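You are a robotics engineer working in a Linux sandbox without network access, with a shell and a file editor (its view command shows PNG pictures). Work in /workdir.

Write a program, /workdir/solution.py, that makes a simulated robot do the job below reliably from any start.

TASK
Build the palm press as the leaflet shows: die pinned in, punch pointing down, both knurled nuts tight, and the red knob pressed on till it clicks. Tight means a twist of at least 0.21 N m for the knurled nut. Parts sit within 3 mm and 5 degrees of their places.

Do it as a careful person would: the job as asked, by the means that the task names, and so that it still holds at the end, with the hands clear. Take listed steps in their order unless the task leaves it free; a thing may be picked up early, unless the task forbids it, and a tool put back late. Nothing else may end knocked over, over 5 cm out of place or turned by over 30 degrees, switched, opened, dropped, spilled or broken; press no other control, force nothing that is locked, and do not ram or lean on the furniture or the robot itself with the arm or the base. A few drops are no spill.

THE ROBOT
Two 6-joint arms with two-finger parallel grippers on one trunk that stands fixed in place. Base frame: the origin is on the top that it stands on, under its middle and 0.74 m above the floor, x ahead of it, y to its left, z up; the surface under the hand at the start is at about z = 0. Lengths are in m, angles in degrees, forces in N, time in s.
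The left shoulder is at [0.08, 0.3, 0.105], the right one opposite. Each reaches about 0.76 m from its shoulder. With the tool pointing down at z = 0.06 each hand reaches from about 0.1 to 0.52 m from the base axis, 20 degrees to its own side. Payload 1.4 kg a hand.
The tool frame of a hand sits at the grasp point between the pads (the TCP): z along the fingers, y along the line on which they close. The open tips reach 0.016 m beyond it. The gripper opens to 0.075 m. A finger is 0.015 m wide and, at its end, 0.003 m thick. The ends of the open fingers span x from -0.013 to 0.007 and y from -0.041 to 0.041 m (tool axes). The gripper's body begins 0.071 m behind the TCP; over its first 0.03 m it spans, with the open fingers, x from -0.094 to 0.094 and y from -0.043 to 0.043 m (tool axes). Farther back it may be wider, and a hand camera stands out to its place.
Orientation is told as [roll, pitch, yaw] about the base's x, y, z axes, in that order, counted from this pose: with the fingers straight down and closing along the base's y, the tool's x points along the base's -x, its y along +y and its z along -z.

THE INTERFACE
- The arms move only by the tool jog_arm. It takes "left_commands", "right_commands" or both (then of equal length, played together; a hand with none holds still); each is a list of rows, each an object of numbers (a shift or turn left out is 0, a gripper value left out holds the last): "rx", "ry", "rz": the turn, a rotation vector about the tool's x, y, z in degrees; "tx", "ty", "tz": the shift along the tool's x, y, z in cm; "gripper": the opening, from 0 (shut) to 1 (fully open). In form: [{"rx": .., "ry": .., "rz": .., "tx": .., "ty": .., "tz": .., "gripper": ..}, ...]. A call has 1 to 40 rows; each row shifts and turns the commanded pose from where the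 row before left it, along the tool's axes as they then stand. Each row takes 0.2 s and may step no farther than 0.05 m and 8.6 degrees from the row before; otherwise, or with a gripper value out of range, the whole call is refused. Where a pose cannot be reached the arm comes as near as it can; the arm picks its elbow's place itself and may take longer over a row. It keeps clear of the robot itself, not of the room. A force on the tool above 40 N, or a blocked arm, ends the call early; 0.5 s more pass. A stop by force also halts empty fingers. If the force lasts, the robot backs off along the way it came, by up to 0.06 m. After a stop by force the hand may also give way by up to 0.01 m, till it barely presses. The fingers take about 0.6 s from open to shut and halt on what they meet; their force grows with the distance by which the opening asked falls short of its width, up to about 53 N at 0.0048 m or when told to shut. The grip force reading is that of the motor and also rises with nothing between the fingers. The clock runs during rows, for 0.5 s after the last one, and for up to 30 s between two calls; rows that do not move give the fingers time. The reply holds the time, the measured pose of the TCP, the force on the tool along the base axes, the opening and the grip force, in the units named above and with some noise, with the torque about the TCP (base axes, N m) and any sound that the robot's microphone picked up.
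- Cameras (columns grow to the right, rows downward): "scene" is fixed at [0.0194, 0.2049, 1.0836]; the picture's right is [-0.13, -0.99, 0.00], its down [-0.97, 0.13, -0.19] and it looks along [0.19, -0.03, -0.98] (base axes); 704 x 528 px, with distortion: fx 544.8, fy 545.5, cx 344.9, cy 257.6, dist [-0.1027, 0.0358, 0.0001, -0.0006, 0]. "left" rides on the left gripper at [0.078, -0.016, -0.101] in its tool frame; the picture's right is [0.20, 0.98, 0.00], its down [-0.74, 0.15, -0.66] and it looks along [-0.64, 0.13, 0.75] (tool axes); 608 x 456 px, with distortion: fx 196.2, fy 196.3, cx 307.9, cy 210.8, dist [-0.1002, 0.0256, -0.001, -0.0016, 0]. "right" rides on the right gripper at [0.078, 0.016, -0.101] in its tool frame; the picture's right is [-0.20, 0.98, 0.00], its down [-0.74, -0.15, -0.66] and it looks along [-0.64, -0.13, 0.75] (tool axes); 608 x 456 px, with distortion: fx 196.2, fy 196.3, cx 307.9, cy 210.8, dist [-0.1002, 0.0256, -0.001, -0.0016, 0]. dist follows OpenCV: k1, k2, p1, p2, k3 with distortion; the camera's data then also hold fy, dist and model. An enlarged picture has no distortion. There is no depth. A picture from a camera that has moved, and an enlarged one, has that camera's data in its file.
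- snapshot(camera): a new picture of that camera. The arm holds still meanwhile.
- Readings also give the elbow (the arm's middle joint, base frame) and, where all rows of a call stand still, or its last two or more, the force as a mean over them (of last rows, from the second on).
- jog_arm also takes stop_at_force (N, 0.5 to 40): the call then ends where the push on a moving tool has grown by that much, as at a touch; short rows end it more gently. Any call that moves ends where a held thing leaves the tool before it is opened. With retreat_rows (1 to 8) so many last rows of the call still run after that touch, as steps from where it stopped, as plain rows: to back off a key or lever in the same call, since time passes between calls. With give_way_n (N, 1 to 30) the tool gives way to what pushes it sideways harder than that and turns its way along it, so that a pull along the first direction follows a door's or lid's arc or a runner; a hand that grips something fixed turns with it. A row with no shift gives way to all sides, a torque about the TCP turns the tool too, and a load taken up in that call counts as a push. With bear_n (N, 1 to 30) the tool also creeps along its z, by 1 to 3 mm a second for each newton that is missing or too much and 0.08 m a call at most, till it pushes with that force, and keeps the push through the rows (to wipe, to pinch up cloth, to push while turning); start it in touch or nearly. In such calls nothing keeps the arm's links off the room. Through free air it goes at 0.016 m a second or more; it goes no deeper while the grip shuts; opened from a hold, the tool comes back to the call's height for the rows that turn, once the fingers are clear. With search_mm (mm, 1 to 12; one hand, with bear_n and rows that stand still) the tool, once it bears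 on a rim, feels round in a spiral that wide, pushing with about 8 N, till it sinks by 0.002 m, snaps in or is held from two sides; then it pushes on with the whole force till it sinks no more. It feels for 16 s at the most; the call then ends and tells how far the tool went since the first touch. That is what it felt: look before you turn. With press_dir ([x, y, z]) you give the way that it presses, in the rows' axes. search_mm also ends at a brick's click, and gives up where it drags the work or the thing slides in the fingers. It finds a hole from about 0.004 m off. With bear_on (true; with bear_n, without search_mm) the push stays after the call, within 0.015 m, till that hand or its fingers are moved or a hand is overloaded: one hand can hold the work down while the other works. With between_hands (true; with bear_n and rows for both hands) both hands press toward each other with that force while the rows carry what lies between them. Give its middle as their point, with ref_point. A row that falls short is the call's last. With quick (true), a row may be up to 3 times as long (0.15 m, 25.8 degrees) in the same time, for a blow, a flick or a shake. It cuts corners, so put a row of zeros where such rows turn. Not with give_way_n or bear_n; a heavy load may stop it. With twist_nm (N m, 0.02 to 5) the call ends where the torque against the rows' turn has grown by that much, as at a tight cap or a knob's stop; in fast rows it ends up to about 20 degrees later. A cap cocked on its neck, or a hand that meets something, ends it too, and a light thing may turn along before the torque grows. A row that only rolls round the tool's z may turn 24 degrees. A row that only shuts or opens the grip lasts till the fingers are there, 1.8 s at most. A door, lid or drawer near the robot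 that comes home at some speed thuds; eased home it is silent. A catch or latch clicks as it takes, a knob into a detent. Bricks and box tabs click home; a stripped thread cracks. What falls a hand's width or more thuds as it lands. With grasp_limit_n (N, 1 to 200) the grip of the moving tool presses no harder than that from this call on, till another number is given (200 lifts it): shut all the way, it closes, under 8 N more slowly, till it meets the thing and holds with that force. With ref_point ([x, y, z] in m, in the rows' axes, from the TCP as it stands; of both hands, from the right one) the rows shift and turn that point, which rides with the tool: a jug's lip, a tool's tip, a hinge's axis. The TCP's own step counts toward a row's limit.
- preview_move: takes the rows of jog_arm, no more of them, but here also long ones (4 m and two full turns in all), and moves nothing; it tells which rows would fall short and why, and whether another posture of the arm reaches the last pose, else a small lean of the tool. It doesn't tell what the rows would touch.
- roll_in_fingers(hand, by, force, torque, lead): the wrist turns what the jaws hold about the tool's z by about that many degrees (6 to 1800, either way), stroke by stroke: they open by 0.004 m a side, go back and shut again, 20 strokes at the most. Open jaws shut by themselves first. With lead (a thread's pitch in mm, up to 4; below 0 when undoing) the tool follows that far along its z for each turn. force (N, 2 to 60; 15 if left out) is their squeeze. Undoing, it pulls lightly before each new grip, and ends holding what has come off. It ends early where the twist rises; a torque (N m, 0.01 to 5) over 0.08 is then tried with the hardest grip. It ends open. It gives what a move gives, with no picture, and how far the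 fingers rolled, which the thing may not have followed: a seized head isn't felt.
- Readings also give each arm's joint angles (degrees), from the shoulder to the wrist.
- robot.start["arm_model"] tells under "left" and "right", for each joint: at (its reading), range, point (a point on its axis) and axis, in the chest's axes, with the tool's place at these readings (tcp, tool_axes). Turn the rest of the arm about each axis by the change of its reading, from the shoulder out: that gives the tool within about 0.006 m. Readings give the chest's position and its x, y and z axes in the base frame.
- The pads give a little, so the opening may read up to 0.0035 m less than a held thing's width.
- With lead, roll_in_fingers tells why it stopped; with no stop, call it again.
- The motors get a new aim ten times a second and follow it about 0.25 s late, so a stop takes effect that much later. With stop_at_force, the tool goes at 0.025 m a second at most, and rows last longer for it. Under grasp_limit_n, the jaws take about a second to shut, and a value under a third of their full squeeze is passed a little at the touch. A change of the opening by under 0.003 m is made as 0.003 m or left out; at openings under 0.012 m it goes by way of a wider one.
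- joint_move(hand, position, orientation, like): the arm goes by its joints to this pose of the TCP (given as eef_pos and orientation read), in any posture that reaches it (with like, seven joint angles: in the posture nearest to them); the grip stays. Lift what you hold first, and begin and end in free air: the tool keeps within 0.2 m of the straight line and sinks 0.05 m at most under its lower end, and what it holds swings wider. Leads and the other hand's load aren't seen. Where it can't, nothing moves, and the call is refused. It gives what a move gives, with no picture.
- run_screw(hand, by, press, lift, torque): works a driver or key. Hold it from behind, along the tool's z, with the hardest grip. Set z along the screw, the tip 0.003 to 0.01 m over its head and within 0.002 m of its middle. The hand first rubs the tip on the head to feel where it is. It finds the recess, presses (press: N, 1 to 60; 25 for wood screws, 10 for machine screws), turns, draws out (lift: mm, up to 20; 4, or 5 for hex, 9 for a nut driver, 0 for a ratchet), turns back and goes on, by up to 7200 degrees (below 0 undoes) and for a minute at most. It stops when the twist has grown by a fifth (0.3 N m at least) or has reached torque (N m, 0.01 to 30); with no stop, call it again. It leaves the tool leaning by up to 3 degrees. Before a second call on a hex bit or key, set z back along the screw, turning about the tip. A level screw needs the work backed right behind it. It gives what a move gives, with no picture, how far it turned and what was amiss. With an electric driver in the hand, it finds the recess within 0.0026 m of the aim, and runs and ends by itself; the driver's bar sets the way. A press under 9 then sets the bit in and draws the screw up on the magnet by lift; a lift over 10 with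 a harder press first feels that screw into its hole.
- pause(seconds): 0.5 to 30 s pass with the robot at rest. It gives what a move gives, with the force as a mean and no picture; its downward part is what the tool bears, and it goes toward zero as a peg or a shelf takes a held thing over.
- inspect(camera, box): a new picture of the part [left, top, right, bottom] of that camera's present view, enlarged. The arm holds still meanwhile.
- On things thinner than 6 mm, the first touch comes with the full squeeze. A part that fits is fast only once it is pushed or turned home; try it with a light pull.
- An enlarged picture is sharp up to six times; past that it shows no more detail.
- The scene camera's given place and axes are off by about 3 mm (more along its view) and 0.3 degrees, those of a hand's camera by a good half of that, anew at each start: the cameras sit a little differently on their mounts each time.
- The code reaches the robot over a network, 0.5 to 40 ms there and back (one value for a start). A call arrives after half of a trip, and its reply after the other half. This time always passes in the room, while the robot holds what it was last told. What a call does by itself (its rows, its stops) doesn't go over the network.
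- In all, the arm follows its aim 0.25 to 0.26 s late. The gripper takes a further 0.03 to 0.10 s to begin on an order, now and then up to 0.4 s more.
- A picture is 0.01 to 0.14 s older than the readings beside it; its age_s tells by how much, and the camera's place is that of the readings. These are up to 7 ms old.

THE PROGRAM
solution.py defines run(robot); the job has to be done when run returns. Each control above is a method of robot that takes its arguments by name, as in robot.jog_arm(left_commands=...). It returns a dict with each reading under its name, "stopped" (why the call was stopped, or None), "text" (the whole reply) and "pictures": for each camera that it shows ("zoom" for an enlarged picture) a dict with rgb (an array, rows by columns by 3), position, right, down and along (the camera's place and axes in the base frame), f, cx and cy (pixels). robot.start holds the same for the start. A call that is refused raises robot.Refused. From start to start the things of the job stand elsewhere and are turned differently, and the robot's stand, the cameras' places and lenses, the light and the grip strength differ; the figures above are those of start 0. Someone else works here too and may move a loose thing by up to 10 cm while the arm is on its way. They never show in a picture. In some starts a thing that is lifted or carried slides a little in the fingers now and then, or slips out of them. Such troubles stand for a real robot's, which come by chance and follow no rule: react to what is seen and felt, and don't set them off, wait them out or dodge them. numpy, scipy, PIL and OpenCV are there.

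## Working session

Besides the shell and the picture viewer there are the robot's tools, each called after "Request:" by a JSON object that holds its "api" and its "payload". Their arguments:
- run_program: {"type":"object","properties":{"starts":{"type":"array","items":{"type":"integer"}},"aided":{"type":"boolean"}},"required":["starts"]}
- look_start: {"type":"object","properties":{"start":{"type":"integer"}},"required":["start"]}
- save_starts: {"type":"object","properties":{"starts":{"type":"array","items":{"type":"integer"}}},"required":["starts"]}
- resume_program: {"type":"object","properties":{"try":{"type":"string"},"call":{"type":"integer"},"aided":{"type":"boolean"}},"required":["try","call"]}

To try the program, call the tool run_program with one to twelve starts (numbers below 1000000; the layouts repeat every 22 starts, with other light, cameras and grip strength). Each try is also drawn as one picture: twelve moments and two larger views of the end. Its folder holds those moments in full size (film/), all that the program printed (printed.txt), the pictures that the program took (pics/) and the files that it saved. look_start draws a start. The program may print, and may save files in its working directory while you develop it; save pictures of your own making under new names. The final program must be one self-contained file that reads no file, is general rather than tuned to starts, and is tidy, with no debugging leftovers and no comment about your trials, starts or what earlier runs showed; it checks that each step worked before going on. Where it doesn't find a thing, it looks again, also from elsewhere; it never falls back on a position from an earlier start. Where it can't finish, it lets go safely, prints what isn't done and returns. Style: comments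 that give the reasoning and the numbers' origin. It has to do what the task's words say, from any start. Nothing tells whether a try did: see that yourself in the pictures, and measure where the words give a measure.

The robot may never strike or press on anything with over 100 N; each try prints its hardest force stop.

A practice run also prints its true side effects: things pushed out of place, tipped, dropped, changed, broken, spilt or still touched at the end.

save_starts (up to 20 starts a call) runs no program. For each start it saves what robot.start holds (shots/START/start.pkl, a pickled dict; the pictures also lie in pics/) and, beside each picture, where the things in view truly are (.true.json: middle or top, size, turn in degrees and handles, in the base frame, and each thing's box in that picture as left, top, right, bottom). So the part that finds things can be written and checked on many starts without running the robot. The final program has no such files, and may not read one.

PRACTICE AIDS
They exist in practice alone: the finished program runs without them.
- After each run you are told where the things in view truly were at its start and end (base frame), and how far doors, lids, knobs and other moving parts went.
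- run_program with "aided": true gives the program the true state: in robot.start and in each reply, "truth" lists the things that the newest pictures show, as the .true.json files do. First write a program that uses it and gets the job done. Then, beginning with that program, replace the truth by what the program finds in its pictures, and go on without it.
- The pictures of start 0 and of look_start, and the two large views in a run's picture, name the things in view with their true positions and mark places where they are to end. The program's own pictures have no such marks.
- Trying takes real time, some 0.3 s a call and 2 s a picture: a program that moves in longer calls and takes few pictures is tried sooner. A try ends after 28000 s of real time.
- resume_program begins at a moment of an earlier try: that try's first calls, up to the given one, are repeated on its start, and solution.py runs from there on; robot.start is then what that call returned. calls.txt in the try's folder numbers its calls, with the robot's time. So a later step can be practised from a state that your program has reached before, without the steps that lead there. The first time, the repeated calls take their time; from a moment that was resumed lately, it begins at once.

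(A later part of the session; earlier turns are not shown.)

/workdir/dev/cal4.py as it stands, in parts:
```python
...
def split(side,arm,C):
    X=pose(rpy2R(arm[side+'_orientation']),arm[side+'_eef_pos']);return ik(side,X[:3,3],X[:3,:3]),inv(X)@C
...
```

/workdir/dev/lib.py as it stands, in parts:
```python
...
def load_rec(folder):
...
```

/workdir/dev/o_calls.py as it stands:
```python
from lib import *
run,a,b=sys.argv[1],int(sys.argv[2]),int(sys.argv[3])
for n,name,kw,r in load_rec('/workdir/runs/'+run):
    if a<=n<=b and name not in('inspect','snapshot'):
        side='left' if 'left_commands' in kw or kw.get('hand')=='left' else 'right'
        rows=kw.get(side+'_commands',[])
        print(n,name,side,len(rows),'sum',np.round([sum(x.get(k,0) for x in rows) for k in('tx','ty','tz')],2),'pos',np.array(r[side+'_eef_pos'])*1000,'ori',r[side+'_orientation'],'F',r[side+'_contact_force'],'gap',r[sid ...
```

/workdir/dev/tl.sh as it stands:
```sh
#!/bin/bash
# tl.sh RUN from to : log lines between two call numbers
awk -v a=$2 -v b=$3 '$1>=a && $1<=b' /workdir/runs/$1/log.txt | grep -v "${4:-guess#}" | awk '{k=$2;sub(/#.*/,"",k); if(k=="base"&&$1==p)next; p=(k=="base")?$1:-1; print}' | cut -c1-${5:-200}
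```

Request:
{"api": "run_program", "payload": {"starts": [115,110,112,113,114,118,119,120,121,123,124,111], "aided": true}}

```text
start 115: the program ran to its end; ended at 1631 s after 1020 calls; force stops 0; side effects: none; picture: runs/035_start115/film.png
truly, at the start (base frame, m): brass die middle [0.122, 0.075, 0.01], turned -167.0 degrees; ram plate middle [0.364, 0.308, 0.019], turned -138.0 degrees; green crosshead middle [0.383, -0.202, 0.006], turned 35.0 degrees; push rod middle [0.228, -0.213, 0.049], turned -102.0 degrees; brass collar middle [0.094, -0.027, 0.01], turned -128.0 degrees; yellow press spring middle [0.196, 0.068, 0.02], turned -33.0 degrees; white spacer middle [0.391, 0.017, 0.014], turned 151.0 degrees; yellow press spring middle [0.239, 0.293, 0.02], turned -168.0 degrees; white spacer middle [0.055, -0.125, 0.014], turned -37.0 degrees; red palm knob middle [0.35, -0.405, 0.015], turned -78.0 degrees; knurled nut middle [0.265, 0.119, 0.009], turned 158.0 degrees; knurled nut middle [0.441, 0.036, 0.009], turned 58.0 degrees; wooden rest middle [0.405, 0.19, 0.012], turned -90.0 degrees; pin block middle [0.234, -0.186, 0.011], turned -102.0 degrees; blue cord spool middle [0.635, 0.44, 0.045], turned -90.0 degrees; yellow webbing roll middle [0.625, -0.47, 0.013], turned -90.0 degrees
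truly, at the end (base frame, m): brass die middle [0.281, -0.019, 0.034], turned -91.0 degrees; red die pin middle [0.259, -0.02, 0.031], turned 62.0 degrees; ram plate middle [0.297, -0.02, 0.087], turned 90.0 degrees; green crosshead middle [0.297, -0.021, 0.134], turned 90.0 degrees; push rod middle [0.297, -0.021, 0.14], turned -58.0 degrees; brass collar middle [0.296, 0.038, 0.034], turned -9.0 degrees; yellow press spring middle [0.297, -0.078, 0.064], turned -124.0 degrees; white spacer middle [0.297, -0.078, 0.112], turned -133.0 degrees; brass collar middle [0.297, -0.078, 0.034], turned -144.0 degrees; yellow press spring middle [0.297, 0.038, 0.064], turned 117.0 degrees; white spacer middle [0.297, 0.038, 0.112], turned 37.0 degrees; red palm knob middle [0.297, -0.021, 0.186], turned -3.0 degrees; knurled nut middle [0.297, -0.078, 0.149], turned 119.0 degrees; knurled nut middle [0.297, 0.038, 0.149], turned 43.0 degrees; pin block middle [0.233, -0.187, 0.011], turned -102.0 degrees; wooden rest middle [0.405, 0.19, 0.012], turned -90.0 degrees
Trouble with the collar: the collar is not where it was seen.
Trouble with the collar: the left hand is held 5 mm off its aim.
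Trouble with the crosshead: the right arm stopped: stopped in row 10 (right hand): the held thing left the tool; the commanded pose is now the measured one.
The nut is tight: it bore 0.54 N m after 6.1 turns.
The nut is tight: it bore 0.50 N m after 6.2 turns.
The press is built.
cpu 85 real 1316

start 110: the program ran to its end; ended at 1367 s after 837 calls; force stops 0; side effects: none; picture: runs/035_start110/film.png
truly, at the start (base frame, m): brass die middle [0.212, 0.49, 0.01], turned 134.0 degrees; red die pin middle [0.373, -0.069, 0.018], turned -87.0 degrees; ram plate middle [0.198, 0.298, 0.019], turned 155.0 degrees; green crosshead middle [0.432, 0.061, 0.006], turned -96.0 degrees; push rod middle [0.246, -0.13, 0.049], turned -77.0 degrees; brass collar middle [0.164, 0.068, 0.01], turned 163.0 degrees; yellow press spring middle [0.494, 0.399, 0.02], turned -162.0 degrees; white spacer middle [0.402, -0.275, 0.014], turned -38.0 degrees; brass collar middle [0.374, 0.182, 0.01], turned -120.0 degrees; yellow press spring middle [0.261, 0.212, 0.02], turned -46.0 degrees; white spacer middle [0.377, 0.061, 0.014], turned 76.0 degrees; red palm knob middle [0.383, -0.146, 0.015], turned 59.0 degrees; knurled nut middle [0.141, 0.139, 0.009], turned 172.0 degrees; knurled nut middle [0.149, -0.073, 0.009], turned 158.0 degrees; wooden rest middle [0.405, 0.29, 0.012], turned -90.0 degrees; press base middle [0.285, 0.08, 0.074], turned -90.0 degrees
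truly, at the end (base frame, m): brass die middle [0.28, 0.08, 0.034], turned -90.0 degrees; red die pin middle [0.259, 0.08, 0.031], turned -102.0 degrees; ram plate middle [0.296, 0.08, 0.087], turned 90.0 degrees; green crosshead middle [0.296, 0.08, 0.134], turned -90.0 degrees; push rod middle [0.296, 0.08, 0.14], turned -63.0 degrees; brass collar middle [0.297, 0.022, 0.034], turned 177.0 degrees; yellow press spring middle [0.298, 0.138, 0.064], turned 152.0 degrees; brass collar middle [0.297, 0.138, 0.034], turned -136.0 degrees; yellow press spring middle [0.297, 0.023, 0.064], turned -31.0 degrees; red palm knob middle [0.296, 0.08, 0.186], turned 74.0 degrees; knurled nut middle [0.297, 0.022, 0.149], turned 122.0 degrees; knurled nut middle [0.297, 0.138, 0.149], turned -175.0 degrees; wooden rest middle [0.405, 0.29, 0.012], turned -90.0 degrees; press base middle [0.285, 0.08, 0.074], turned -90.0 degrees; pin block middle [0.24, -0.103, 0.011], turned -77.0 degrees; blue cord spool middle [0.635, 0.54, 0.045], turned -90.0 degrees
The nut is tight: it bore 0.55 N m after 6.3 turns.
The nut is tight: it bore 0.59 N m after 6.3 turns.
The press is built.
cpu 62 real 1065

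start 112: the program ran to its end; ended at 1357 s after 862 calls; force stops 0; side effects: none; picture: runs/035_start112/film.png
truly, at the start (base frame, m): brass die middle [0.149, 0.084, 0.01], turned 170.0 degrees; red die pin middle [0.152, -0.068, 0.018], turned -15.0 degrees; ram plate middle [0.167, 0.428, 0.019], turned -147.0 degrees; green crosshead middle [0.402, 0.054, 0.006], turned 104.0 degrees; push rod middle [0.216, -0.143, 0.049], turned -87.0 degrees; brass collar middle [0.358, 0.212, 0.01], turned 140.0 degrees; yellow press spring middle [0.255, 0.342, 0.02], turned -165.0 degrees; white spacer middle [0.331, -0.065, 0.014], turned 56.0 degrees; brass collar middle [0.463, 0.101, 0.01], turned -10.0 degrees; yellow press spring middle [0.46, 0.194, 0.02], turned 32.0 degrees; white spacer middle [0.275, -0.17, 0.014], turned -146.0 degrees; red palm knob middle [0.229, -0.262, 0.015], turned 92.0 degrees; knurled nut middle [0.283, 0.259, 0.009], turned 8.0 degrees; knurled nut middle [0.306, -0.352, 0.009], turned 0.0 degrees; wooden rest middle [0.405, 0.29, 0.012], turned -90.0 degrees; press base middle [0.285, 0.08, 0.074], turned -90.0 degrees
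truly, at the end (base frame, m): brass die middle [0.28, 0.08, 0.034], turned -90.0 degrees; red die pin middle [0.258, 0.08, 0.031], turned 15.0 degrees; ram plate middle [0.296, 0.08, 0.087], turned 90.0 degrees; green crosshead middle [0.297, 0.08, 0.134], turned 90.0 degrees; push rod middle [0.296, 0.08, 0.14], turned -60.0 degrees; yellow press spring middle [0.297, 0.022, 0.064], turned 110.0 degrees; white spacer middle [0.297, 0.138, 0.112], turned 71.0 degrees; brass collar middle [0.297, 0.022, 0.034], turned -41.0 degrees; yellow press spring middle [0.297, 0.138, 0.064], turned -4.0 degrees; white spacer middle [0.297, 0.022, 0.112], turned -147.0 degrees; red palm knob middle [0.296, 0.08, 0.186], turned 107.0 degrees; knurled nut middle [0.297, 0.138, 0.149], turned -27.0 degrees; knurled nut middle [0.297, 0.022, 0.149], turned 71.0 degrees; wooden rest middle [0.405, 0.29, 0.012], turned -90.0 degrees; press base middle [0.285, 0.08, 0.074], turned -90.0 degrees; pin block middle [0.214, -0.115, 0.011], turned -88.0 degrees
The nut is tight: it bore 0.50 N m after 6.3 turns.
The nut is tight: it bore 0.55 N m after 6.1 turns.
The press is built.
cpu 71 real 1075

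start 113: the program ran to its end; ended at 1135 s after 749 calls; force stops 0; side effects: pp nut1 is still touched; picture: runs/035_start113/film.png
truly, at the start (base frame, m): brass die middle [0.109, 0.039, 0.01], turned -157.0 degrees; red die pin middle [0.227, -0.224, 0.018], turned 158.0 degrees; ram plate middle [0.547, 0.281, 0.019], turned 122.0 degrees; green crosshead middle [0.45, -0.231, 0.006], turned -81.0 degrees; push rod middle [0.287, -0.219, 0.049], turned -120.0 degrees; brass collar middle [0.252, 0.115, 0.01], turned -76.0 degrees; yellow press spring middle [0.237, 0.369, 0.02], turned -137.0 degrees; white spacer middle [0.159, -0.098, 0.014], turned 144.0 degrees; brass collar middle [0.176, 0.008, 0.01], turned -8.0 degrees; yellow press spring middle [0.322, 0.163, 0.02], turned 74.0 degrees; white spacer middle [0.337, -0.423, 0.014], turned 161.0 degrees; red palm knob middle [0.193, -0.297, 0.015], turned 175.0 degrees; knurled nut middle [0.476, 0.023, 0.009], turned -154.0 degrees; knurled nut middle [0.472, -0.033, 0.009], turned -35.0 degrees; wooden rest middle [0.405, 0.19, 0.012], turned -90.0 degrees; pin block middle [0.301, -0.196, 0.011], turned -120.0 degrees
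truly, at the end (base frame, m): brass die middle [0.281, -0.02, 0.034], turned -90.0 degrees; red die pin middle [0.259, -0.02, 0.031], turned -127.0 degrees; ram plate middle [0.297, -0.019, 0.087], turned 90.0 degrees; green crosshead middle [0.297, -0.021, 0.134], turned -90.0 degrees; push rod middle [0.287, -0.219, 0.049], turned -120.0 degrees; brass collar middle [0.297, -0.078, 0.034], turned -98.0 degrees; yellow press spring middle [0.297, -0.078, 0.064], turned 120.0 degrees; white spacer middle [0.297, 0.038, 0.112], turned 166.0 degrees; brass collar middle [0.297, 0.038, 0.034], turned 12.0 degrees; yellow press spring middle [0.297, 0.039, 0.064], turned 61.0 degrees; white spacer middle [0.297, -0.077, 0.112], turned -137.0 degrees; red palm knob middle [0.193, -0.297, 0.015], turned 175.0 degrees; knurled nut middle [0.478, 0.026, 0.059], turned -155.0 degrees; knurled nut middle [0.297, 0.038, 0.149], turned -26.0 degrees; leaflet middle [0.614, -0.035, 0.133], turned -91.0 degrees; wooden rest middle [0.405, 0.19, 0.012], turned -90.0 degrees
Trouble with the collar: the collar is not where it was seen.
The nut is tight: it bore 0.60 N m after 6.4 turns.
CRASH ValueError('Found zero norm quaternions in `quat`.')  in <genexpr>
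    *(Thing(ARM_LINK, pose(tipping(way), start)) for way, start in zip(ways, joints)),
                           ~~~~~~~^^^^^
  File "solution.py", line 68, in tipping
    return Rotation.align_vectors([direction], [UP])[0].as_matrix()
           ~~~~~~~~~~~~~~~~~~~~~~^^^^^^^^^^^^^^^^^^^
  File "scipy/spatial/transform/_rotation.pyx", line 3592, in scipy.spatial.transform._rotation.Rotation.align_vectors
  File "scipy/spatial/transform/_rotation.pyx", line 2692, in scipy.spatial.transform._rotation.Rotation.__mul__
  File "scipy/spatial/transform/_rotation.pyx", line 870, in scipy.spatial.transform._rotation.Rotation.__init__
ValueError: Found zero norm quaternions in `quat`.

cpu 62 real 864

start 114: the program ran to its end; ended at 1458 s after 918 calls; force stops 0; side effects: none; picture: runs/035_start114/film.png
truly, at the start (base frame, m): brass die middle [0.164, 0.004, 0.01], turned -138.0 degrees; red die pin middle [0.392, -0.286, 0.018], turned 100.0 degrees; ram plate middle [0.206, 0.207, 0.019], turned 151.0 degrees; green crosshead middle [0.306, -0.575, 0.006], turned -171.0 degrees; push rod middle [0.315, -0.32, 0.049], turned -68.0 degrees; brass collar middle [0.521, 0.104, 0.01], turned 135.0 degrees; yellow press spring middle [0.317, 0.145, 0.02], turned 72.0 degrees; white spacer middle [0.381, -0.427, 0.014], turned -100.0 degrees; brass collar middle [0.507, 0.166, 0.01], turned -43.0 degrees; yellow press spring middle [0.127, 0.095, 0.02], turned -11.0 degrees; white spacer middle [0.354, -0.38, 0.014], turned 4.0 degrees; red palm knob middle [0.221, -0.301, 0.015], turned 93.0 degrees; knurled nut middle [0.39, -0.171, 0.009], turned 110.0 degrees; knurled nut middle [0.157, -0.287, 0.009], turned 147.0 degrees; pin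 block middle [0.305, -0.295, 0.011], turned -68.0 degrees; leaflet middle [0.572, -0.166, 0.133], turned -91.0 degrees
truly, at the end (base frame, m): brass die middle [0.281, -0.12, 0.034], turned -90.0 degrees; red die pin middle [0.259, -0.12, 0.031], turned 144.0 degrees; ram plate middle [0.296, -0.119, 0.087], turned 90.0 degrees; green crosshead middle [0.297, -0.12, 0.134], turned -90.0 degrees; push rod middle [0.297, -0.12, 0.14], turned -14.0 degrees; brass collar middle [0.297, -0.178, 0.034], turned 120.0 degrees; yellow press spring middle [0.297, -0.062, 0.064], turned 55.0 degrees; white spacer middle [0.297, -0.062, 0.112], turned -26.0 degrees; brass collar middle [0.297, -0.062, 0.034], turned -90.0 degrees; yellow press spring middle [0.298, -0.178, 0.064], turned -56.0 degrees; white spacer middle [0.297, -0.178, 0.112], turned 50.0 degrees; red palm knob middle [0.297, -0.12, 0.186], turned -177.0 degrees; knurled nut middle [0.297, -0.062, 0.149], turned 122.0 degrees; knurled nut middle [0.297, -0.178, 0.149], turned 121.0 degrees; pin block middle [0.302, -0.296, 0.011], turned -70.0 degrees; press base middle [0.285, -0.12, 0.074], turned -90.0 degrees
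The nut is tight: it bore 0.48 N m after 6.0 turns.
Trouble with the knurled nut: no grip brings the knurled nut to its place.
Trouble with the knurled nut: the right arm stopped: out of reach.
The nut is tight: it bore 0.49 N m after 6.8 turns.
The press is built.
cpu 80 real 1141

start 118: the program ran to its end; ended at 1474 s after 942 calls; force stops 0; side effects: none; picture: runs/035_start118/film.png
truly, at the start (base frame, m): brass die middle [0.118, 0.084, 0.01], turned 159.0 degrees; red die pin middle [0.467, -0.241, 0.018], turned -170.0 degrees; ram plate middle [0.198, 0.177, 0.019], turned -11.0 degrees; green crosshead middle [0.357, -0.249, 0.006], turned 106.0 degrees; push rod middle [0.266, -0.226, 0.049], turned -64.0 degrees; brass collar middle [0.171, 0.322, 0.01], turned 106.0 degrees; yellow press spring middle [0.4, 0.157, 0.02], turned 59.0 degrees; white spacer middle [0.383, 0.028, 0.014], turned 171.0 degrees; brass collar middle [0.169, 0.005, 0.01], turned -109.0 degrees; yellow press spring middle [0.201, 0.101, 0.02], turned -169.0 degrees; white spacer middle [0.135, -0.131, 0.014], turned 101.0 degrees; red palm knob middle [0.16, -0.371, 0.015], turned 173.0 degrees; knurled nut middle [0.095, -0.025, 0.009], turned -7.0 degrees; knurled nut middle [0.269, -0.102, 0.009], turned 59.0 degrees; wooden rest middle [0.405, 0.24, 0.012], turned -90.0 degrees; pin block middle [0.255, -0.202, 0.011], turned -64.0 degrees
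truly, at the end (base frame, m): brass die middle [0.281, 0.03, 0.034], turned -91.0 degrees; red die pin middle [0.259, 0.03, 0.031], turned -126.0 degrees; ram plate middle [0.297, 0.03, 0.087], turned -90.0 degrees; green crosshead middle [0.297, 0.029, 0.134], turned -90.0 degrees; push rod middle [0.296, 0.029, 0.14], turned -45.0 degrees; brass collar middle [0.297, -0.028, 0.034], turned 136.0 degrees; yellow press spring middle [0.297, 0.088, 0.064], turned 43.0 degrees; white spacer middle [0.297, -0.028, 0.112], turned 123.0 degrees; brass collar middle [0.297, 0.088, 0.034], turned -78.0 degrees; red palm knob middle [0.16, -0.371, 0.015], turned 173.0 degrees; knurled nut middle [0.297, -0.028, 0.149], turned -128.0 degrees; knurled nut middle [0.297, 0.088, 0.149], turned 102.0 degrees; pin block middle [0.253, -0.199, 0.011], turned -64.0 degrees; wooden rest middle [0.405, 0.24, 0.012], turned -90.0 degrees; leaflet middle [0.556, 0.157, 0.133], turned -89.0 degrees; blue cord spool middle [0.635, 0.49, 0.045], turned -90.0 degrees
The nut is tight: it bore 0.50 N m after 6.1 turns.
The nut is tight: it bore 0.40 N m after 6.2 turns.
Trouble with the push rod: the left hand is held 18 mm off its aim.
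Trouble with the knob: the right arm stopped: out of reach.
Trouble with the knob: the right arm stopped: out of reach.
Trouble with the knob: the right arm stopped: out of reach.
Trouble with the knob: the right arm stopped: out of reach.
Trouble with the knob: the right arm stopped: out of reach.
Trouble with the knob: the right arm stopped: out of reach.
Trouble with the knob: the right arm stopped: out of reach.
Trouble with the knob: the right arm stopped: out of reach.
Trouble with the knob: the right arm stopped: out of reach.
Trouble with the knob: the right arm stopped: out of reach.
Trouble with the knob: the right arm stopped: out of reach.
Trouble with the knob: the right arm stopped: out of reach.
Stopped: the right arm stopped: out of reach. Not built in: knob.
cpu 65 real 1146

start 119: the program ran to its end; ended at 1559 s after 947 calls; force stops 0; side effects: none; picture: runs/035_start119/film.png
truly, at the start (base frame, m): brass die middle [0.142, 0.19, 0.01], turned -55.0 degrees; red die pin middle [0.115, 0.122, 0.018], turned -121.0 degrees; ram plate middle [0.221, 0.384, 0.019], turned -178.0 degrees; green crosshead middle [0.422, -0.329, 0.006], turned 41.0 degrees; push rod middle [0.209, -0.195, 0.049], turned -90.0 degrees; brass collar middle [0.392, 0.034, 0.01], turned 88.0 degrees; yellow press spring middle [0.227, 0.246, 0.02], turned 88.0 degrees; white spacer middle [0.437, -0.158, 0.014], turned -153.0 degrees; brass collar middle [0.387, 0.374, 0.01], turned 158.0 degrees; yellow press spring middle [0.282, 0.24, 0.02], turned 42.0 degrees; white spacer middle [0.37, -0.218, 0.014], turned -94.0 degrees; red palm knob middle [0.094, 0.033, 0.015], turned 173.0 degrees; knurled nut middle [0.292, -0.107,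 0.009], turned 78.0 degrees; knurled nut middle [0.295, -0.211, 0.009], turned -141.0 degrees; wooden rest middle [0.405, 0.24, 0.012], turned -90.0 degrees; pin block middle [0.209, -0.168, 0.011], turned -90.0 degrees
truly, at the end (base frame, m): brass die middle [0.281, 0.03, 0.034], turned -90.0 degrees; red die pin middle [0.259, 0.03, 0.031], turned -134.0 degrees; ram plate middle [0.298, 0.03, 0.087], turned 90.0 degrees; green crosshead middle [0.298, 0.03, 0.134], turned 90.0 degrees; push rod middle [0.298, 0.03, 0.14], turned -63.0 degrees; brass collar middle [0.297, -0.028, 0.034], turned 65.0 degrees; yellow press spring middle [0.297, -0.028, 0.064], turned 60.0 degrees; white spacer middle [0.297, 0.088, 0.112], turned -123.0 degrees; brass collar middle [0.297, 0.088, 0.034], turned 99.0 degrees; yellow press spring middle [0.298, 0.088, 0.064], turned 13.0 degrees; white spacer middle [0.297, -0.027, 0.112], turned -64.0 degrees; red palm knob middle [0.298, 0.03, 0.186], turned -82.0 degrees; knurled nut middle [0.297, 0.088, 0.149], turned 29.0 degrees; knurled nut middle [0.297, -0.028, 0.149], turned -122.0 degrees; wooden rest middle [0.405, 0.24, 0.012], turned -90.0 degrees; pin block middle [0.21, -0.166, 0.011], turned -89.0 degrees
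The nut is tight: it bore 0.64 N m after 6.1 turns.
The nut is tight: it bore 0.58 N m after 6.4 turns.
The press is built.
cpu 71 real 1192

start 120: the program ran to its end; ended at 1413 s after 896 calls; force stops 0; side effects: none; picture: runs/035_start120/film.png
truly, at the start (base frame, m): brass die middle [0.112, 0.058, 0.01], turned 57.0 degrees; red die pin middle [0.263, -0.461, 0.018], turned 6.0 degrees; ram plate middle [0.421, 0.081, 0.023], turned 107.0 degrees; green crosshead middle [0.414, -0.378, 0.006], turned 0.0 degrees; push rod middle [0.228, -0.309, 0.049], turned -107.0 degrees; brass collar middle [0.219, 0.117, 0.01], turned -21.0 degrees; yellow press spring middle [0.424, 0.304, 0.02], turned -130.0 degrees; white spacer middle [0.386, -0.193, 0.014], turned -112.0 degrees; brass collar middle [0.109, 0.194, 0.01], turned -18.0 degrees; yellow press spring middle [0.463, -0.07, 0.02], turned -140.0 degrees; white spacer middle [0.315, -0.283, 0.014], turned -126.0 degrees; red palm knob middle [0.208, -0.524, 0.015], turned 107.0 degrees; knurled nut middle [0.459, -0.157, 0.009], turned 46.0 degrees; knurled nut middle [0.399, -0.065, 0.009], turned -140.0 degrees; wooden rest middle [0.405, 0.14, 0.012], turned -90.0 degrees; pin block middle [0.236, -0.284, 0.011], turned -107.0 degrees
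truly, at the end (base frame, m): brass die middle [0.281, -0.07, 0.034], turned -90.0 degrees; red die pin middle [0.259, -0.07, 0.031], turned 51.0 degrees; ram plate middle [0.296, -0.07, 0.087], turned 90.0 degrees; green crosshead middle [0.296, -0.07, 0.134], turned 90.0 degrees; push rod middle [0.296, -0.07, 0.14], turned -31.0 degrees; brass collar middle [0.297, -0.012, 0.034], turned -53.0 degrees; yellow press spring middle [0.297, -0.128, 0.064], turned 170.0 degrees; white spacer middle [0.297, -0.012, 0.112], turned -82.0 degrees; brass collar middle [0.297, -0.128, 0.034], turned -123.0 degrees; yellow press spring middle [0.297, -0.012, 0.064], turned -125.0 degrees; white spacer middle [0.297, -0.128, 0.112], turned -97.0 degrees; red palm knob middle [0.296, -0.07, 0.186], turned -148.0 degrees; knurled nut middle [0.297, -0.128, 0.149], turned 88.0 degrees; knurled nut middle [0.297, -0.012, 0.149], turned -122.0 degrees; pin block middle [0.233, -0.283, 0.011], turned -109.0 degrees; wooden rest middle [0.405, 0.14, 0.012], turned -90.0 degrees
The nut is tight: it bore 0.70 N m after 6.0 turns.
The nut is tight: it bore 0.59 N m after 6.1 turns.
The press is built.
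cpu 66 real 1172

start 121: the program ran to its end; ended at 1629 s after 1033 calls; force stops 0; side effects: none; picture: runs/035_start121/film.png
truly, at the start (base frame, m): brass die middle [0.284, 0.288, 0.01], turned 57.0 degrees; red die pin middle [0.383, 0.039, 0.018], turned 118.0 degrees; ram plate middle [0.197, 0.153, 0.019], turned 56.0 degrees; green crosshead middle [0.445, -0.24, 0.006], turned -101.0 degrees; push rod middle [0.163, -0.221, 0.049], turned -87.0 degrees; brass collar middle [0.227, -0.146, 0.01], turned -160.0 degrees; yellow press spring middle [0.349, 0.213, 0.02], turned -136.0 degrees; white spacer middle [0.378, -0.147, 0.014], turned -125.0 degrees; brass collar middle [0.168, -0.046, 0.01], turned 77.0 degrees; yellow press spring middle [0.169, 0.254, 0.02], turned -146.0 degrees; white spacer middle [0.18, -0.292, 0.014], turned 7.0 degrees; red palm knob middle [0.322, -0.351, 0.015], turned 50.0 degrees; knurled nut middle [0.325, -0.246, 0.009], turned 74.0 degrees; knurled nut middle [0.436, -0.414, 0.009], turned -46.0 degrees; wooden rest middle [0.405, 0.19, 0.012], turned -90.0 degrees; pin block middle [0.162, -0.194, 0.011], turned -87.0 degrees
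truly, at the end (base frame, m): brass die middle [0.281, -0.02, 0.034], turned -90.0 degrees; red die pin middle [0.259, -0.02, 0.031], turned 104.0 degrees; ram plate middle [0.297, -0.02, 0.087], turned 90.0 degrees; green crosshead middle [0.296, -0.02, 0.134], turned -90.0 degrees; push rod middle [0.296, -0.02, 0.14], turned -60.0 degrees; brass collar middle [0.297, -0.078, 0.034], turned -102.0 degrees; yellow press spring middle [0.298, 0.038, 0.064], turned 165.0 degrees; white spacer middle [0.297, 0.038, 0.112], turned -80.0 degrees; brass collar middle [0.297, 0.038, 0.034], turned 107.0 degrees; yellow press spring middle [0.297, -0.077, 0.064], turned 122.0 degrees; red palm knob middle [0.296, -0.02, 0.186], turned 110.0 degrees; knurled nut middle [0.297, 0.038, 0.149], turned 50.0 degrees; knurled nut middle [0.297, -0.078, 0.149], turned 25.0 degrees; wooden rest middle [0.405, 0.19, 0.012], turned -90.0 degrees; pin block middle [0.16, -0.192, 0.011], turned -89.0 degrees; blue cord spool middle [0.635, 0.44, 0.045], turned -90.0 degrees
The nut is tight: it bore 0.51 N m after 6.3 turns.
The nut is tight: it bore 0.53 N m after 6.0 turns.
Trouble with the push rod: the left hand is held 18 mm off its aim.
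The press is built.
cpu 97 real 1294

start 123: the program ran to its end; ended at 1747 s after 1071 calls; force stops 0; side effects: none; picture: runs/035_start123/film.png
truly, at the start (base frame, m): brass die middle [0.097, -0.103, 0.01], turned 159.0 degrees; red die pin middle [0.304, -0.298, 0.018], turned 106.0 degrees; ram plate middle [0.409, 0.12, 0.016], turned 72.0 degrees; green crosshead middle [0.365, -0.154, 0.006], turned 120.0 degrees; push rod middle [0.224, -0.251, 0.049], turned -102.0 degrees; brass collar middle [0.319, 0.265, 0.01], turned 178.0 degrees; yellow press spring middle [0.181, 0.113, 0.02], turned -69.0 degrees; white spacer middle [0.29, -0.357, 0.014], turned 141.0 degrees; yellow press spring middle [0.401, -0.02, 0.02], turned 41.0 degrees; white spacer middle [0.009, -0.448, 0.014], turned -135.0 degrees; red palm knob middle [-0.015, -0.187, 0.015], turned 156.0 degrees; knurled nut middle [0.406, -0.369, 0.009], turned 143.0 degrees; knurled nut middle [0.235, -0.439, 0.009], turned -49.0 degrees; pin block middle [0.229, -0.225, 0.011], turned -102.0 degrees; blue cord spool middle [0.585, 0.39, 0.045], turned -90.0 degrees; wooden rest middle [0.336, 0.107, 0.012], turned -104.0 degrees
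truly, at the end (base frame, m): brass die middle [0.23, -0.069, 0.034], turned -91.0 degrees; red die pin middle [0.209, -0.07, 0.031], turned 164.0 degrees; ram plate middle [0.247, -0.07, 0.087], turned 90.0 degrees; green crosshead middle [0.246, -0.069, 0.134], turned -90.0 degrees; push rod middle [0.246, -0.07, 0.14], turned -29.0 degrees; brass collar middle [0.247, -0.012, 0.034], turned 117.0 degrees; yellow press spring middle [0.247, -0.012, 0.064], turned -84.0 degrees; white spacer middle [0.247, -0.011, 0.112], turned -147.0 degrees; brass collar middle [0.247, -0.128, 0.034], turned 175.0 degrees; yellow press spring middle [0.247, -0.128, 0.064], turned 43.0 degrees; white spacer middle [0.247, -0.128, 0.112], turned 61.0 degrees; red palm knob middle [0.246, -0.07, 0.186], turned 36.0 degrees; knurled nut middle [0.247, -0.128, 0.149], turned -143.0 degrees; knurled nut middle [0.247, -0.012, 0.149], turned 40.0 degrees; pin block middle [0.228, -0.226, 0.011], turned -103.0 degrees; blue cord spool middle [0.585, 0.39, 0.045], turned -90.0 degrees
Trouble with the ram plate: the ram plate is not where it was seen.
Trouble with the ram plate: the ram plate is not where it was seen.
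Trouble with the ram plate: from close by it is a ram plate that leans 90 degrees.
The nut is tight: it bore 0.51 N m after 6.0 turns.
The nut is tight: it bore 0.53 N m after 6.0 turns.
Trouble with the knob: the left arm stopped: out of reach.
The press is built.
cpu 118 real 1386

start 124: the program ran to its end; ended at 1864 s after 1181 calls; force stops 0; side effects: none; picture: runs/035_start124/film.png
truly, at the start (base frame, m): brass die middle [0.238, 0.329, 0.01], turned 28.0 degrees; red die pin middle [0.119, -0.235, 0.018], turned 17.0 degrees; ram plate middle [0.354, 0.303, 0.016], turned 94.0 degrees; green crosshead middle [0.439, -0.091, 0.006], turned 89.0 degrees; push rod middle [0.241, -0.207, 0.049], turned -55.0 degrees; brass collar middle [0.171, 0.162, 0.01], turned -60.0 degrees; yellow press spring middle [0.312, 0.227, 0.02], turned -79.0 degrees; white spacer middle [0.294, -0.366, 0.014], turned 83.0 degrees; brass collar middle [0.414, 0.118, 0.01], turned -147.0 degrees; yellow press spring middle [0.277, 0.173, 0.02], turned 178.0 degrees; white spacer middle [0.362, -0.323, 0.014], turned -92.0 degrees; red palm knob middle [0.324, -0.134, 0.015], turned 136.0 degrees; knurled nut middle [0.129, 0.045, 0.009], turned -172.0 degrees; knurled nut middle [0.482, -0.272, 0.009], turned 29.0 degrees; wooden rest middle [0.405, 0.24, 0.012], turned -90.0 degrees; pin block middle [0.225, -0.184, 0.011], turned -55.0 degrees
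truly, at the end (base frame, m): brass die middle [0.28, 0.031, 0.034], turned -90.0 degrees; red die pin middle [0.259, 0.03, 0.031], turned 76.0 degrees; ram plate middle [0.297, 0.03, 0.087], turned 90.0 degrees; green crosshead middle [0.297, 0.03, 0.134], turned 91.0 degrees; push rod middle [0.297, 0.03, 0.14], turned -34.0 degrees; brass collar middle [0.298, -0.028, 0.034], turned -91.0 degrees; yellow press spring middle [0.298, -0.028, 0.064], turned -139.0 degrees; white spacer middle [0.297, 0.088, 0.112], turned 159.0 degrees; brass collar middle [0.296, 0.088, 0.034], turned -161.0 degrees; yellow press spring middle [0.297, 0.088, 0.064], turned 147.0 degrees; white spacer middle [0.298, -0.028, 0.112], turned -48.0 degrees; red palm knob middle [0.297, 0.03, 0.186], turned 107.0 degrees; knurled nut middle [0.297, 0.088, 0.149], turned -157.0 degrees; knurled nut middle [0.298, -0.028, 0.149], turned 85.0 degrees; wooden rest middle [0.405, 0.24, 0.012], turned -90.0 degrees; pin block middle [0.224, -0.183, 0.011], turned -55.0 degrees
Trouble with the die pin: the left arm stopped: out of reach.
Trouble with the die pin: no grip brings the die pin to its place.
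Trouble with the die pin: no grip brings the die pin to its place.
Trouble with the die pin: the left arm stopped: out of reach.
Trouble with the die pin: no grip brings the die pin to its place.
Trouble with the ram plate: no grip brings the ram plate to its place.
Trouble with the ram plate: from close by it is a ram plate that leans 91 degrees.
Trouble with the ram plate: the left hand is held 7 mm off its aim.
Trouble with the ram plate: from close by it is a ram plate that leans 61 degrees.
The nut is tight: it bore 0.57 N m after 6.3 turns.
The nut is tight: it bore 0.55 N m after 6.1 turns.
Trouble with the knob: the knob is not where it was seen.
The press is built.
cpu 142 real 1444

start 111: the program ran to its end; ended at 2244 s after 1801 calls; force stops 0; side effects: none; picture: runs/035_start111/film.png
truly, at the start (base frame, m): brass die middle [0.254, 0.39, 0.01], turned 166.0 degrees; red die pin middle [0.322, 0.125, 0.018], turned 93.0 degrees; ram plate middle [0.423, -0.001, 0.019], turned 70.0 degrees; green crosshead middle [0.431, -0.305, 0.006], turned -79.0 degrees; push rod middle [0.187, -0.215, 0.049], turned -122.0 degrees; brass collar middle [0.231, 0.152, 0.01], turned -81.0 degrees; yellow press spring middle [0.453, 0.305, 0.02], turned 35.0 degrees; white spacer middle [0.431, -0.113, 0.014], turned 137.0 degrees; brass collar middle [0.105, 0.191, 0.01], turned 94.0 degrees; yellow press spring middle [0.27, 0.114, 0.02], turned -10.0 degrees; white spacer middle [0.372, -0.109, 0.014], turned -5.0 degrees; red palm knob middle [0.244, -0.332, 0.015], turned 70.0 degrees; knurled nut middle [0.383, -0.196, 0.009], turned -177.0 degrees; knurled nut middle [0.303, -0.441, 0.009], turned 168.0 degrees; wooden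 rest middle [0.405, 0.19, 0.012], turned -90.0 degrees; pin block middle [0.201, -0.192, 0.011], turned -122.0 degrees
truly, at the end (base frame, m): brass die middle [0.28, -0.02, 0.034], turned -89.0 degrees; red die pin middle [0.258, -0.02, 0.031], turned 107.0 degrees; ram plate middle [0.297, -0.02, 0.087], turned 90.0 degrees; green crosshead middle [0.296, -0.02, 0.134], turned 90.0 degrees; push rod middle [0.187, -0.215, 0.049], turned -122.0 degrees; brass collar middle [0.296, 0.038, 0.034], turned -81.0 degrees; yellow press spring middle [0.296, 0.038, 0.064], turned -1.0 degrees; brass collar middle [0.296, -0.078, 0.034], turned 153.0 degrees; white spacer middle [0.296, 0.038, 0.112], turned -47.0 degrees; red palm knob middle [0.244, -0.332, 0.015], turned 70.0 degrees; knurled nut middle [0.297, 0.038, 0.149], turned -148.0 degrees; knurled nut middle [0.297, -0.078, 0.149], turned 147.0 degrees; wooden rest middle [0.405, 0.19, 0.012], turned -90.0 degrees; press base middle [0.285, -0.02, 0.074], turned -90.0 degrees; leaflet middle [0.651, 0.011, 0.133], turned -90.0 degrees; pin block middle [0.201, -0.192, 0.011], turned -122.0 degrees
Trouble with the die: the left arm stopped: stopped in row 4 (left hand): the held thing left the tool; the commanded pose is now the measured one.
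Trouble with the knurled nut: the right arm stopped: stopped in row 9 (right hand): the held thing left the tool; the commanded pose is now the measured one.
The nut is tight: it bore 0.56 N m after 5.7 turns.
Trouble with the knurled nut: no grip brings the knurled nut to its place.
Trouble with the knurled nut: the knurled nut is not where it was seen.
Trouble with the knurled nut: no grip brings the knurled nut to its place.
Trouble with the knurled nut: the nut turns without getting tight.
Trouble with the knurled nut: the nut is no longer on its stud.
Trouble with the knurled nut: the knurled nut is not where it was seen.
CRASH Watchdog('WATCHDOG 1801 calls 2170 s') on.py", line 897, in look
    return self.enlarge(pixels.min(0) - border, pixels.max(0) + border)
           ~~~~~~~~~~~~^^^^^^^^^^^^^^^^^^^^^^^^^^^^^^^^^^^^^^^^^^^^^^^^
  File "solution.py", line 892, in enlarge
    return self.place(Picture(self.robot.inspect(camera=self.name, box=box)["pictures"]["zoom"]))
                              ~~~~~~~~~~~~~~~~~~^^^^^^^^^^^^^^^^^^^^^^^^^^^
  File "solution.py", line 2524, in call
    if time.time()-s.t0>s.limit or s.n>s.calls: raise Watchdog('WATCHDOG %d calls %d s'%(s.n,time.time()-s.t0))
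                                                ^^^^^^^^^^^^^^^^^^^^^^^^^^^^^^^^^^^^^^^^^^^^^^^^^^^^^^^^^^^^^^^
<run_path>.Watchdog: WATCHDOG 1801 calls 2170 s

cpu 450 real 2171
```

```bash
cd /workdir/dev; ./tl.sh 035_start113 735 760 "guess#" 170; python3 o_calls.py 035_start113 744 750; python3 - <<'E'
from lib import *
r=load_rec('/workdir/runs/035_start113')
for e in r[-2:]: print(e[0],e[1],e[3]['text'].split("truth")[0][:900])
E
```

```text
735 after#232 knurled nut ag=0.56 off=[ 0.63 -0.04 -0.78 -0.18  0.09 -0.  ] shown=0.94
735 state  x=(11,)
735 =====plan knurled nut merit=752.89 at=[466.97  23.91   8.84] lean=0 how=('right', 0, 20, 60, 20, 90, 0) release=0.00
738 lying#233 knurled nut merit=0.66 ag=0.63 moved=[ 2.16  1.13  0.6   0.21 -0.2   0.01] at=[469.1   25.01   9.44]
740 lying#234 knurled nut merit=0.66 ag=0.64 moved=[ 0.3  -0.56  0.22  0.07 -0.07 -0.02] at=[469.39  24.43   9.66]
747 shut  gap=27.3mm force=55.90 aim=[ 0.08  0.06 -0.73 -0.01  0.02  0.05] pulled=[ 0.49 -0.69  0.32 -0.29 -0.26 -0.04]
748 held#235 knurled nut ag=0.76 moved=[-0.7  -1.2   0.28  0.04  0.2   0.  ] grip=[ 1.8  -0.02 11.28]
744 jog_arm right 3 sum [-0.92 -0.32 -0.53] pos [477.3  18.5  23.5] ori [1.8, -18.9, 57.6] F [1.5, 1.7, 0.2] gap 0.0432 q [ 36.3  57.3  42.3  63.3  81.6 -20.3] 
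745 jog_arm right 3 sum [0.59 0.16 0.39] pos [475.   16.7  19.2] ori [2.1, -18.2, 57.5] F [-1.6, -0.7, -0.9] gap 0.0432 q [ 36.3  57.3  43.2  63.2  81.6 -20.3] 
746 jog_arm right 3 sum [-0.  0.  0.] pos [475.3  16.   19.4] ori [1.9, -18.1, 57.5] F [1.2, 1.0, -1.3] gap 0.0321 q [ 36.3  57.2  43.3  63.1  81.8 -20.3] 
747 jog_arm right 5 sum [-0.  0.  0.] pos [475.5  16.   19.5] ori [1.7, -18.1, 57.6] F [-0.8, -0.2, 0.4] gap 0.0273 q [ 36.4  57.3  43.3  63.2  81.9 -20.3] 
749 jog_arm right 10 sum [-0.84  0.13 -3.25] pos [478.4  17.8  68.6] ori [1.4, -18.9, 57.7] F [1.0, 0.8, 1.0] gap 0.0273 q [ 36.3  65.   16.9  80.9  81.9 -20.3] 
748 inspect 5.90 times; it has an f, cx and cy of its own
749 jog_arm t: 1134.8
left_eef_pos: [0.2927, 0.4095, 0.31]
left_orientation: [0.3, -36.1, 24.9]
left_contact_force: [1.3, -0.7, -0.3]
left_mean force: [1.7, -0.54, -0.16]
left_torque: [0.03, -0.04, 0.05]
left_finger_gap: 0.0453
left_grip_force: 0.1
left_joint angles: [-24.9, -12.5, 0.0, 74.7, 81.8, 90.3, -0.1]
left_elbow: [0.026, 0.2841, 0.3628]
right_eef_pos: [0.4784, 0.0178, 0.0686]
right_orientation: [1.4, -18.9, 57.7]
right_contact_force: [1.0, 0.8, 1.0]
right_mean force: [-3.34, -1.59, -0.01]
right_torque: [-0.01, 0.03, 0.01]
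right_finger_gap: 0.0273
right_grip_force: 56.2
right_joint angles: [36.3, 65.0, 0.0, 16.9, 80.9, 81.9, -20.3]
right_elbow: [0.2689, -0.1459, 0.2171]
right joints allow a turn about the tool's z of: [0.0, -100.0]
chest position: [0.0002, 0.0, 0.1048]
chest axes: [[1.0, 0.0, 0.0], [0.0, 1.0, 0.0], [0.0, 0.0, 1.0]]
```

```bash
cd /workdir/dev; ./tl.sh 035_start118 830 945 "guess#\|lower" 170 | head -50; python3 o_calls.py 035_start118 900 912 | cut -c1-220; python3 - <<'E'
from lib import *
r=load_rec('/workdir/runs/035_start118')
k=0
for e in r:
    if 'out of reach' in e[3].get('text','') and k<3: k+=1;print(e[0],e[1],e[3]['text'].split("truth")[0][:500].replace('\n',' | '))
E
```

```text
838 start  off=[ 0.84 -0.3  -0.74  0.13  0.04 -0.05]
843 felt  off=[25.42  1.22 -4.37 -4.38 -6.81  2.12] text=None
844 held#234 push rod ag=0.72 moved=[ 0.12 -0.14 -0.03  0.13 -0.15  0.03] grip=[11.01 -0.27 19.27]
845 base#235 press base ag=0.75 moved=[ 0.56  0.61  0.13  0.06 -0.09  0.17]
848 TROUBLE  why=the left hand is held 18 mm off its aim
851 seating  merit=880.55 release=0.00
856 held#236 push rod ag=0.84 moved=[-0.01  0.09  0.08 -0.3  -0.14  0.  ] grip=[11.2  -0.14 19.02]
857 base#237 press base ag=0.81 moved=[-0.51  0.03  0.11  0.04  0.04 -0.19]
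860 held#238 push rod ag=0.85 moved=[-0.17  0.08  0.08 -0.18 -0.23  0.  ] grip=[11.46 -0.23 18.72]
861 base#239 press base ag=0.81 moved=[ 0.31  0.35 -0.04  0.08 -0.07  0.11]
864 start  off=[-0.08  0.06  0.42 -0.23  0.16 -0.01]
869 held#240 push rod ag=0.81 moved=[-0.03  0.03  0.03 -0.07 -0.23  0.  ] grip=[11.61 -0.31 18.57]
870 base#241 press base ag=0.80 moved=[-0.15 -0.15 -0.12 -0.02  0.04 -0.02]
874 start  off=[-0.15  0.19 -0.05 -0.04  0.1   0.04]
877 down  by=0.5mm
881 base#242 press base ag=0.80 moved=[ 0.34  0.06  0.17 -0.06 -0.09  0.09]
882 after#243 push rod ag=0.81 off=[-0.73 -0.62  0.12 -0.09 -0.43  0.  ] shown=0.57
882 state  x=(13,)
882 =====plan knob merit=142.61 at=[ 163.18 -378.13   14.87] lean=0 how=('right', 0, 30, -120, 30, 60, 0) release=0.00
885 lying#244 knob merit=0.98 ag=0.90 moved=[-0.02  1.96  1.59 -0.63  0.19  0.01] at=[ 163.2  -376.01   16.46]
887 lying#245 knob merit=0.95 ag=0.94 moved=[-0.16 -0.01 -0.17 -0.13  0.16 -0.  ] at=[ 163.08 -375.98   16.29]
893 TROUBLE  why=the right arm stopped: out of reach
897 TROUBLE  why=the right arm stopped: out of reach
901 TROUBLE  why=the right arm stopped: out of reach
905 TROUBLE  why=the right arm stopped: out of reach
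909 TROUBLE  why=the right arm stopped: out of reach
913 TROUBLE  why=the right arm stopped: out of reach
917 TROUBLE  why=the right arm stopped: out of reach
921 TROUBLE  why=the right arm stopped: out of reach
925 TROUBLE  why=the right arm stopped: out of reach
929 TROUBLE  why=the right arm stopped: out of reach
933 TROUBLE  why=the right arm stopped: out of reach
937 TROUBLE  why=the right arm stopped: out of reach
900 jog_arm right 10 sum [-3.51 -0.1  -5.73] pos [ 160.5 -369.4   31.9] ori [1.5, -30.7, -121.6] F [0.2, 1.0, -2.7] gap 0.0563 q [-12.7 -28.8 147.7  70.3 119.4 110.9] 
903 jog_arm right 2 sum [ 0.  0. -0.] pos [ 160.7 -369.4   31.9] ori [1.5, -30.7, -121.6] F [-0.3, 1.0, -2.1] gap 0.0563 q [-12.7 -28.8 147.7  70.3 119.4 110.9] 
904 jog_arm right 10 sum [-3.51 -0.08 -5.73] pos [ 160.7 -369.4   31.9] ori [1.5, -30.7, -121.6] F [0.9, 0.6, -1.7] gap 0.0563 q [-12.7 -28.8 147.7  70.3 119.4 110.9] 
907 jog_arm right 2 sum [ 0. -0.  0.] pos [ 160.8 -369.4   32. ] ori [1.6, -30.7, -121.6] F [0.6, 0.9, -1.6] gap 0.0563 q [-12.7 -28.8 147.7  70.3 119.4 110.9] 
908 jog_arm right 10 sum [-3.51 -0.08 -5.73] pos [ 160.8 -369.4   32. ] ori [1.6, -30.7, -121.6] F [0.7, 0.4, -2.5] gap 0.0563 q [-12.7 -28.8 147.7  70.3 119.4 110.9] 
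911 jog_arm right 2 sum [ 0. -0.  0.] pos [ 160.9 -369.4   32.1] ori [1.6, -30.6, -121.6] F [-0.1, 1.1, -2.4] gap 0.0563 q [-12.7 -28.8 147.7  70.3 119.4 110.9] 
912 jog_arm right 10 sum [-3.51 -0.05 -5.74] pos [ 160.9 -369.4   32.1] ori [1.6, -30.6, -121.6] F [0.0, 0.2, -1.5] gap 0.0563 q [-12.7 -28.8 147.6  70.3 119.4 110.9] 
892 jog_arm t: 1448.0 | left_eef_pos: [0.295, 0.4091, 0.3089] | left_orientation: [-0.9, -35.7, 26.3] | left_contact_force: [0.9, -0.8, -2.2] | left_torque: [0.04, 0.0, 0.09] | left_finger_gap: 0.0158 | left_grip_force: 0.1 | left_joint angles: [-25.2, -12.0, 0.0, 74.5, 81.8, 89.7, 0.9] | left_elbow: [0.0281, 0.2849, 0.363] | right_eef_pos: [0.1628, -0.3702, 0.0292] | right_orientation: [1.8, -30.6, -121.8] | right_contact_force: [4.3, 2.7, 0.5] | right_torque: [-0.07, -0.06, -0.05] | right_finger_gap: 0.0563 | right_grip_force: 0.0 | r
896 jog_arm t: 1451.1 | left_eef_pos: [0.295, 0.4091, 0.3091] | left_orientation: [-0.9, -35.8, 26.3] | left_contact_force: [0.9, -1.8, -2.4] | left_torque: [0.02, -0.08, 0.07] | left_finger_gap: 0.0158 | left_grip_force: 0.1 | left_joint angles: [-25.2, -12.0, 0.0, 74.5, 81.8, 89.7, 0.9] | left_elbow: [0.0281, 0.2849, 0.363] | right_eef_pos: [0.1606, -0.3691, 0.03] | right_orientation: [1.2, -30.7, -121.3] | right_contact_force: [0.1, -1.1, -2.8] | right_torque: [-0.03, -0.07, 0.03] | right_finger_gap: 0.0563 | right_grip_force: 0.1 | 
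900 jog_arm t: 1452.8 | left_eef_pos: [0.2949, 0.409, 0.309] | left_orientation: [-0.9, -35.8, 26.3] | left_contact_force: [-0.4, -1.2, -1.9] | left_torque: [0.02, -0.06, 0.11] | left_finger_gap: 0.0158 | left_grip_force: 0.0 | left_joint angles: [-25.2, -12.0, 0.0, 74.4, 81.8, 89.7, 0.9] | left_elbow: [0.0281, 0.2849, 0.363] | right_eef_pos: [0.1605, -0.3694, 0.0319] | right_orientation: [1.5, -30.7, -121.6] | right_contact_force: [0.2, 1.0, -2.7] | right_torque: [-0.01, -0.1, -0.07] | right_finger_gap: 0.0563 | right_grip_force: 0.0
```

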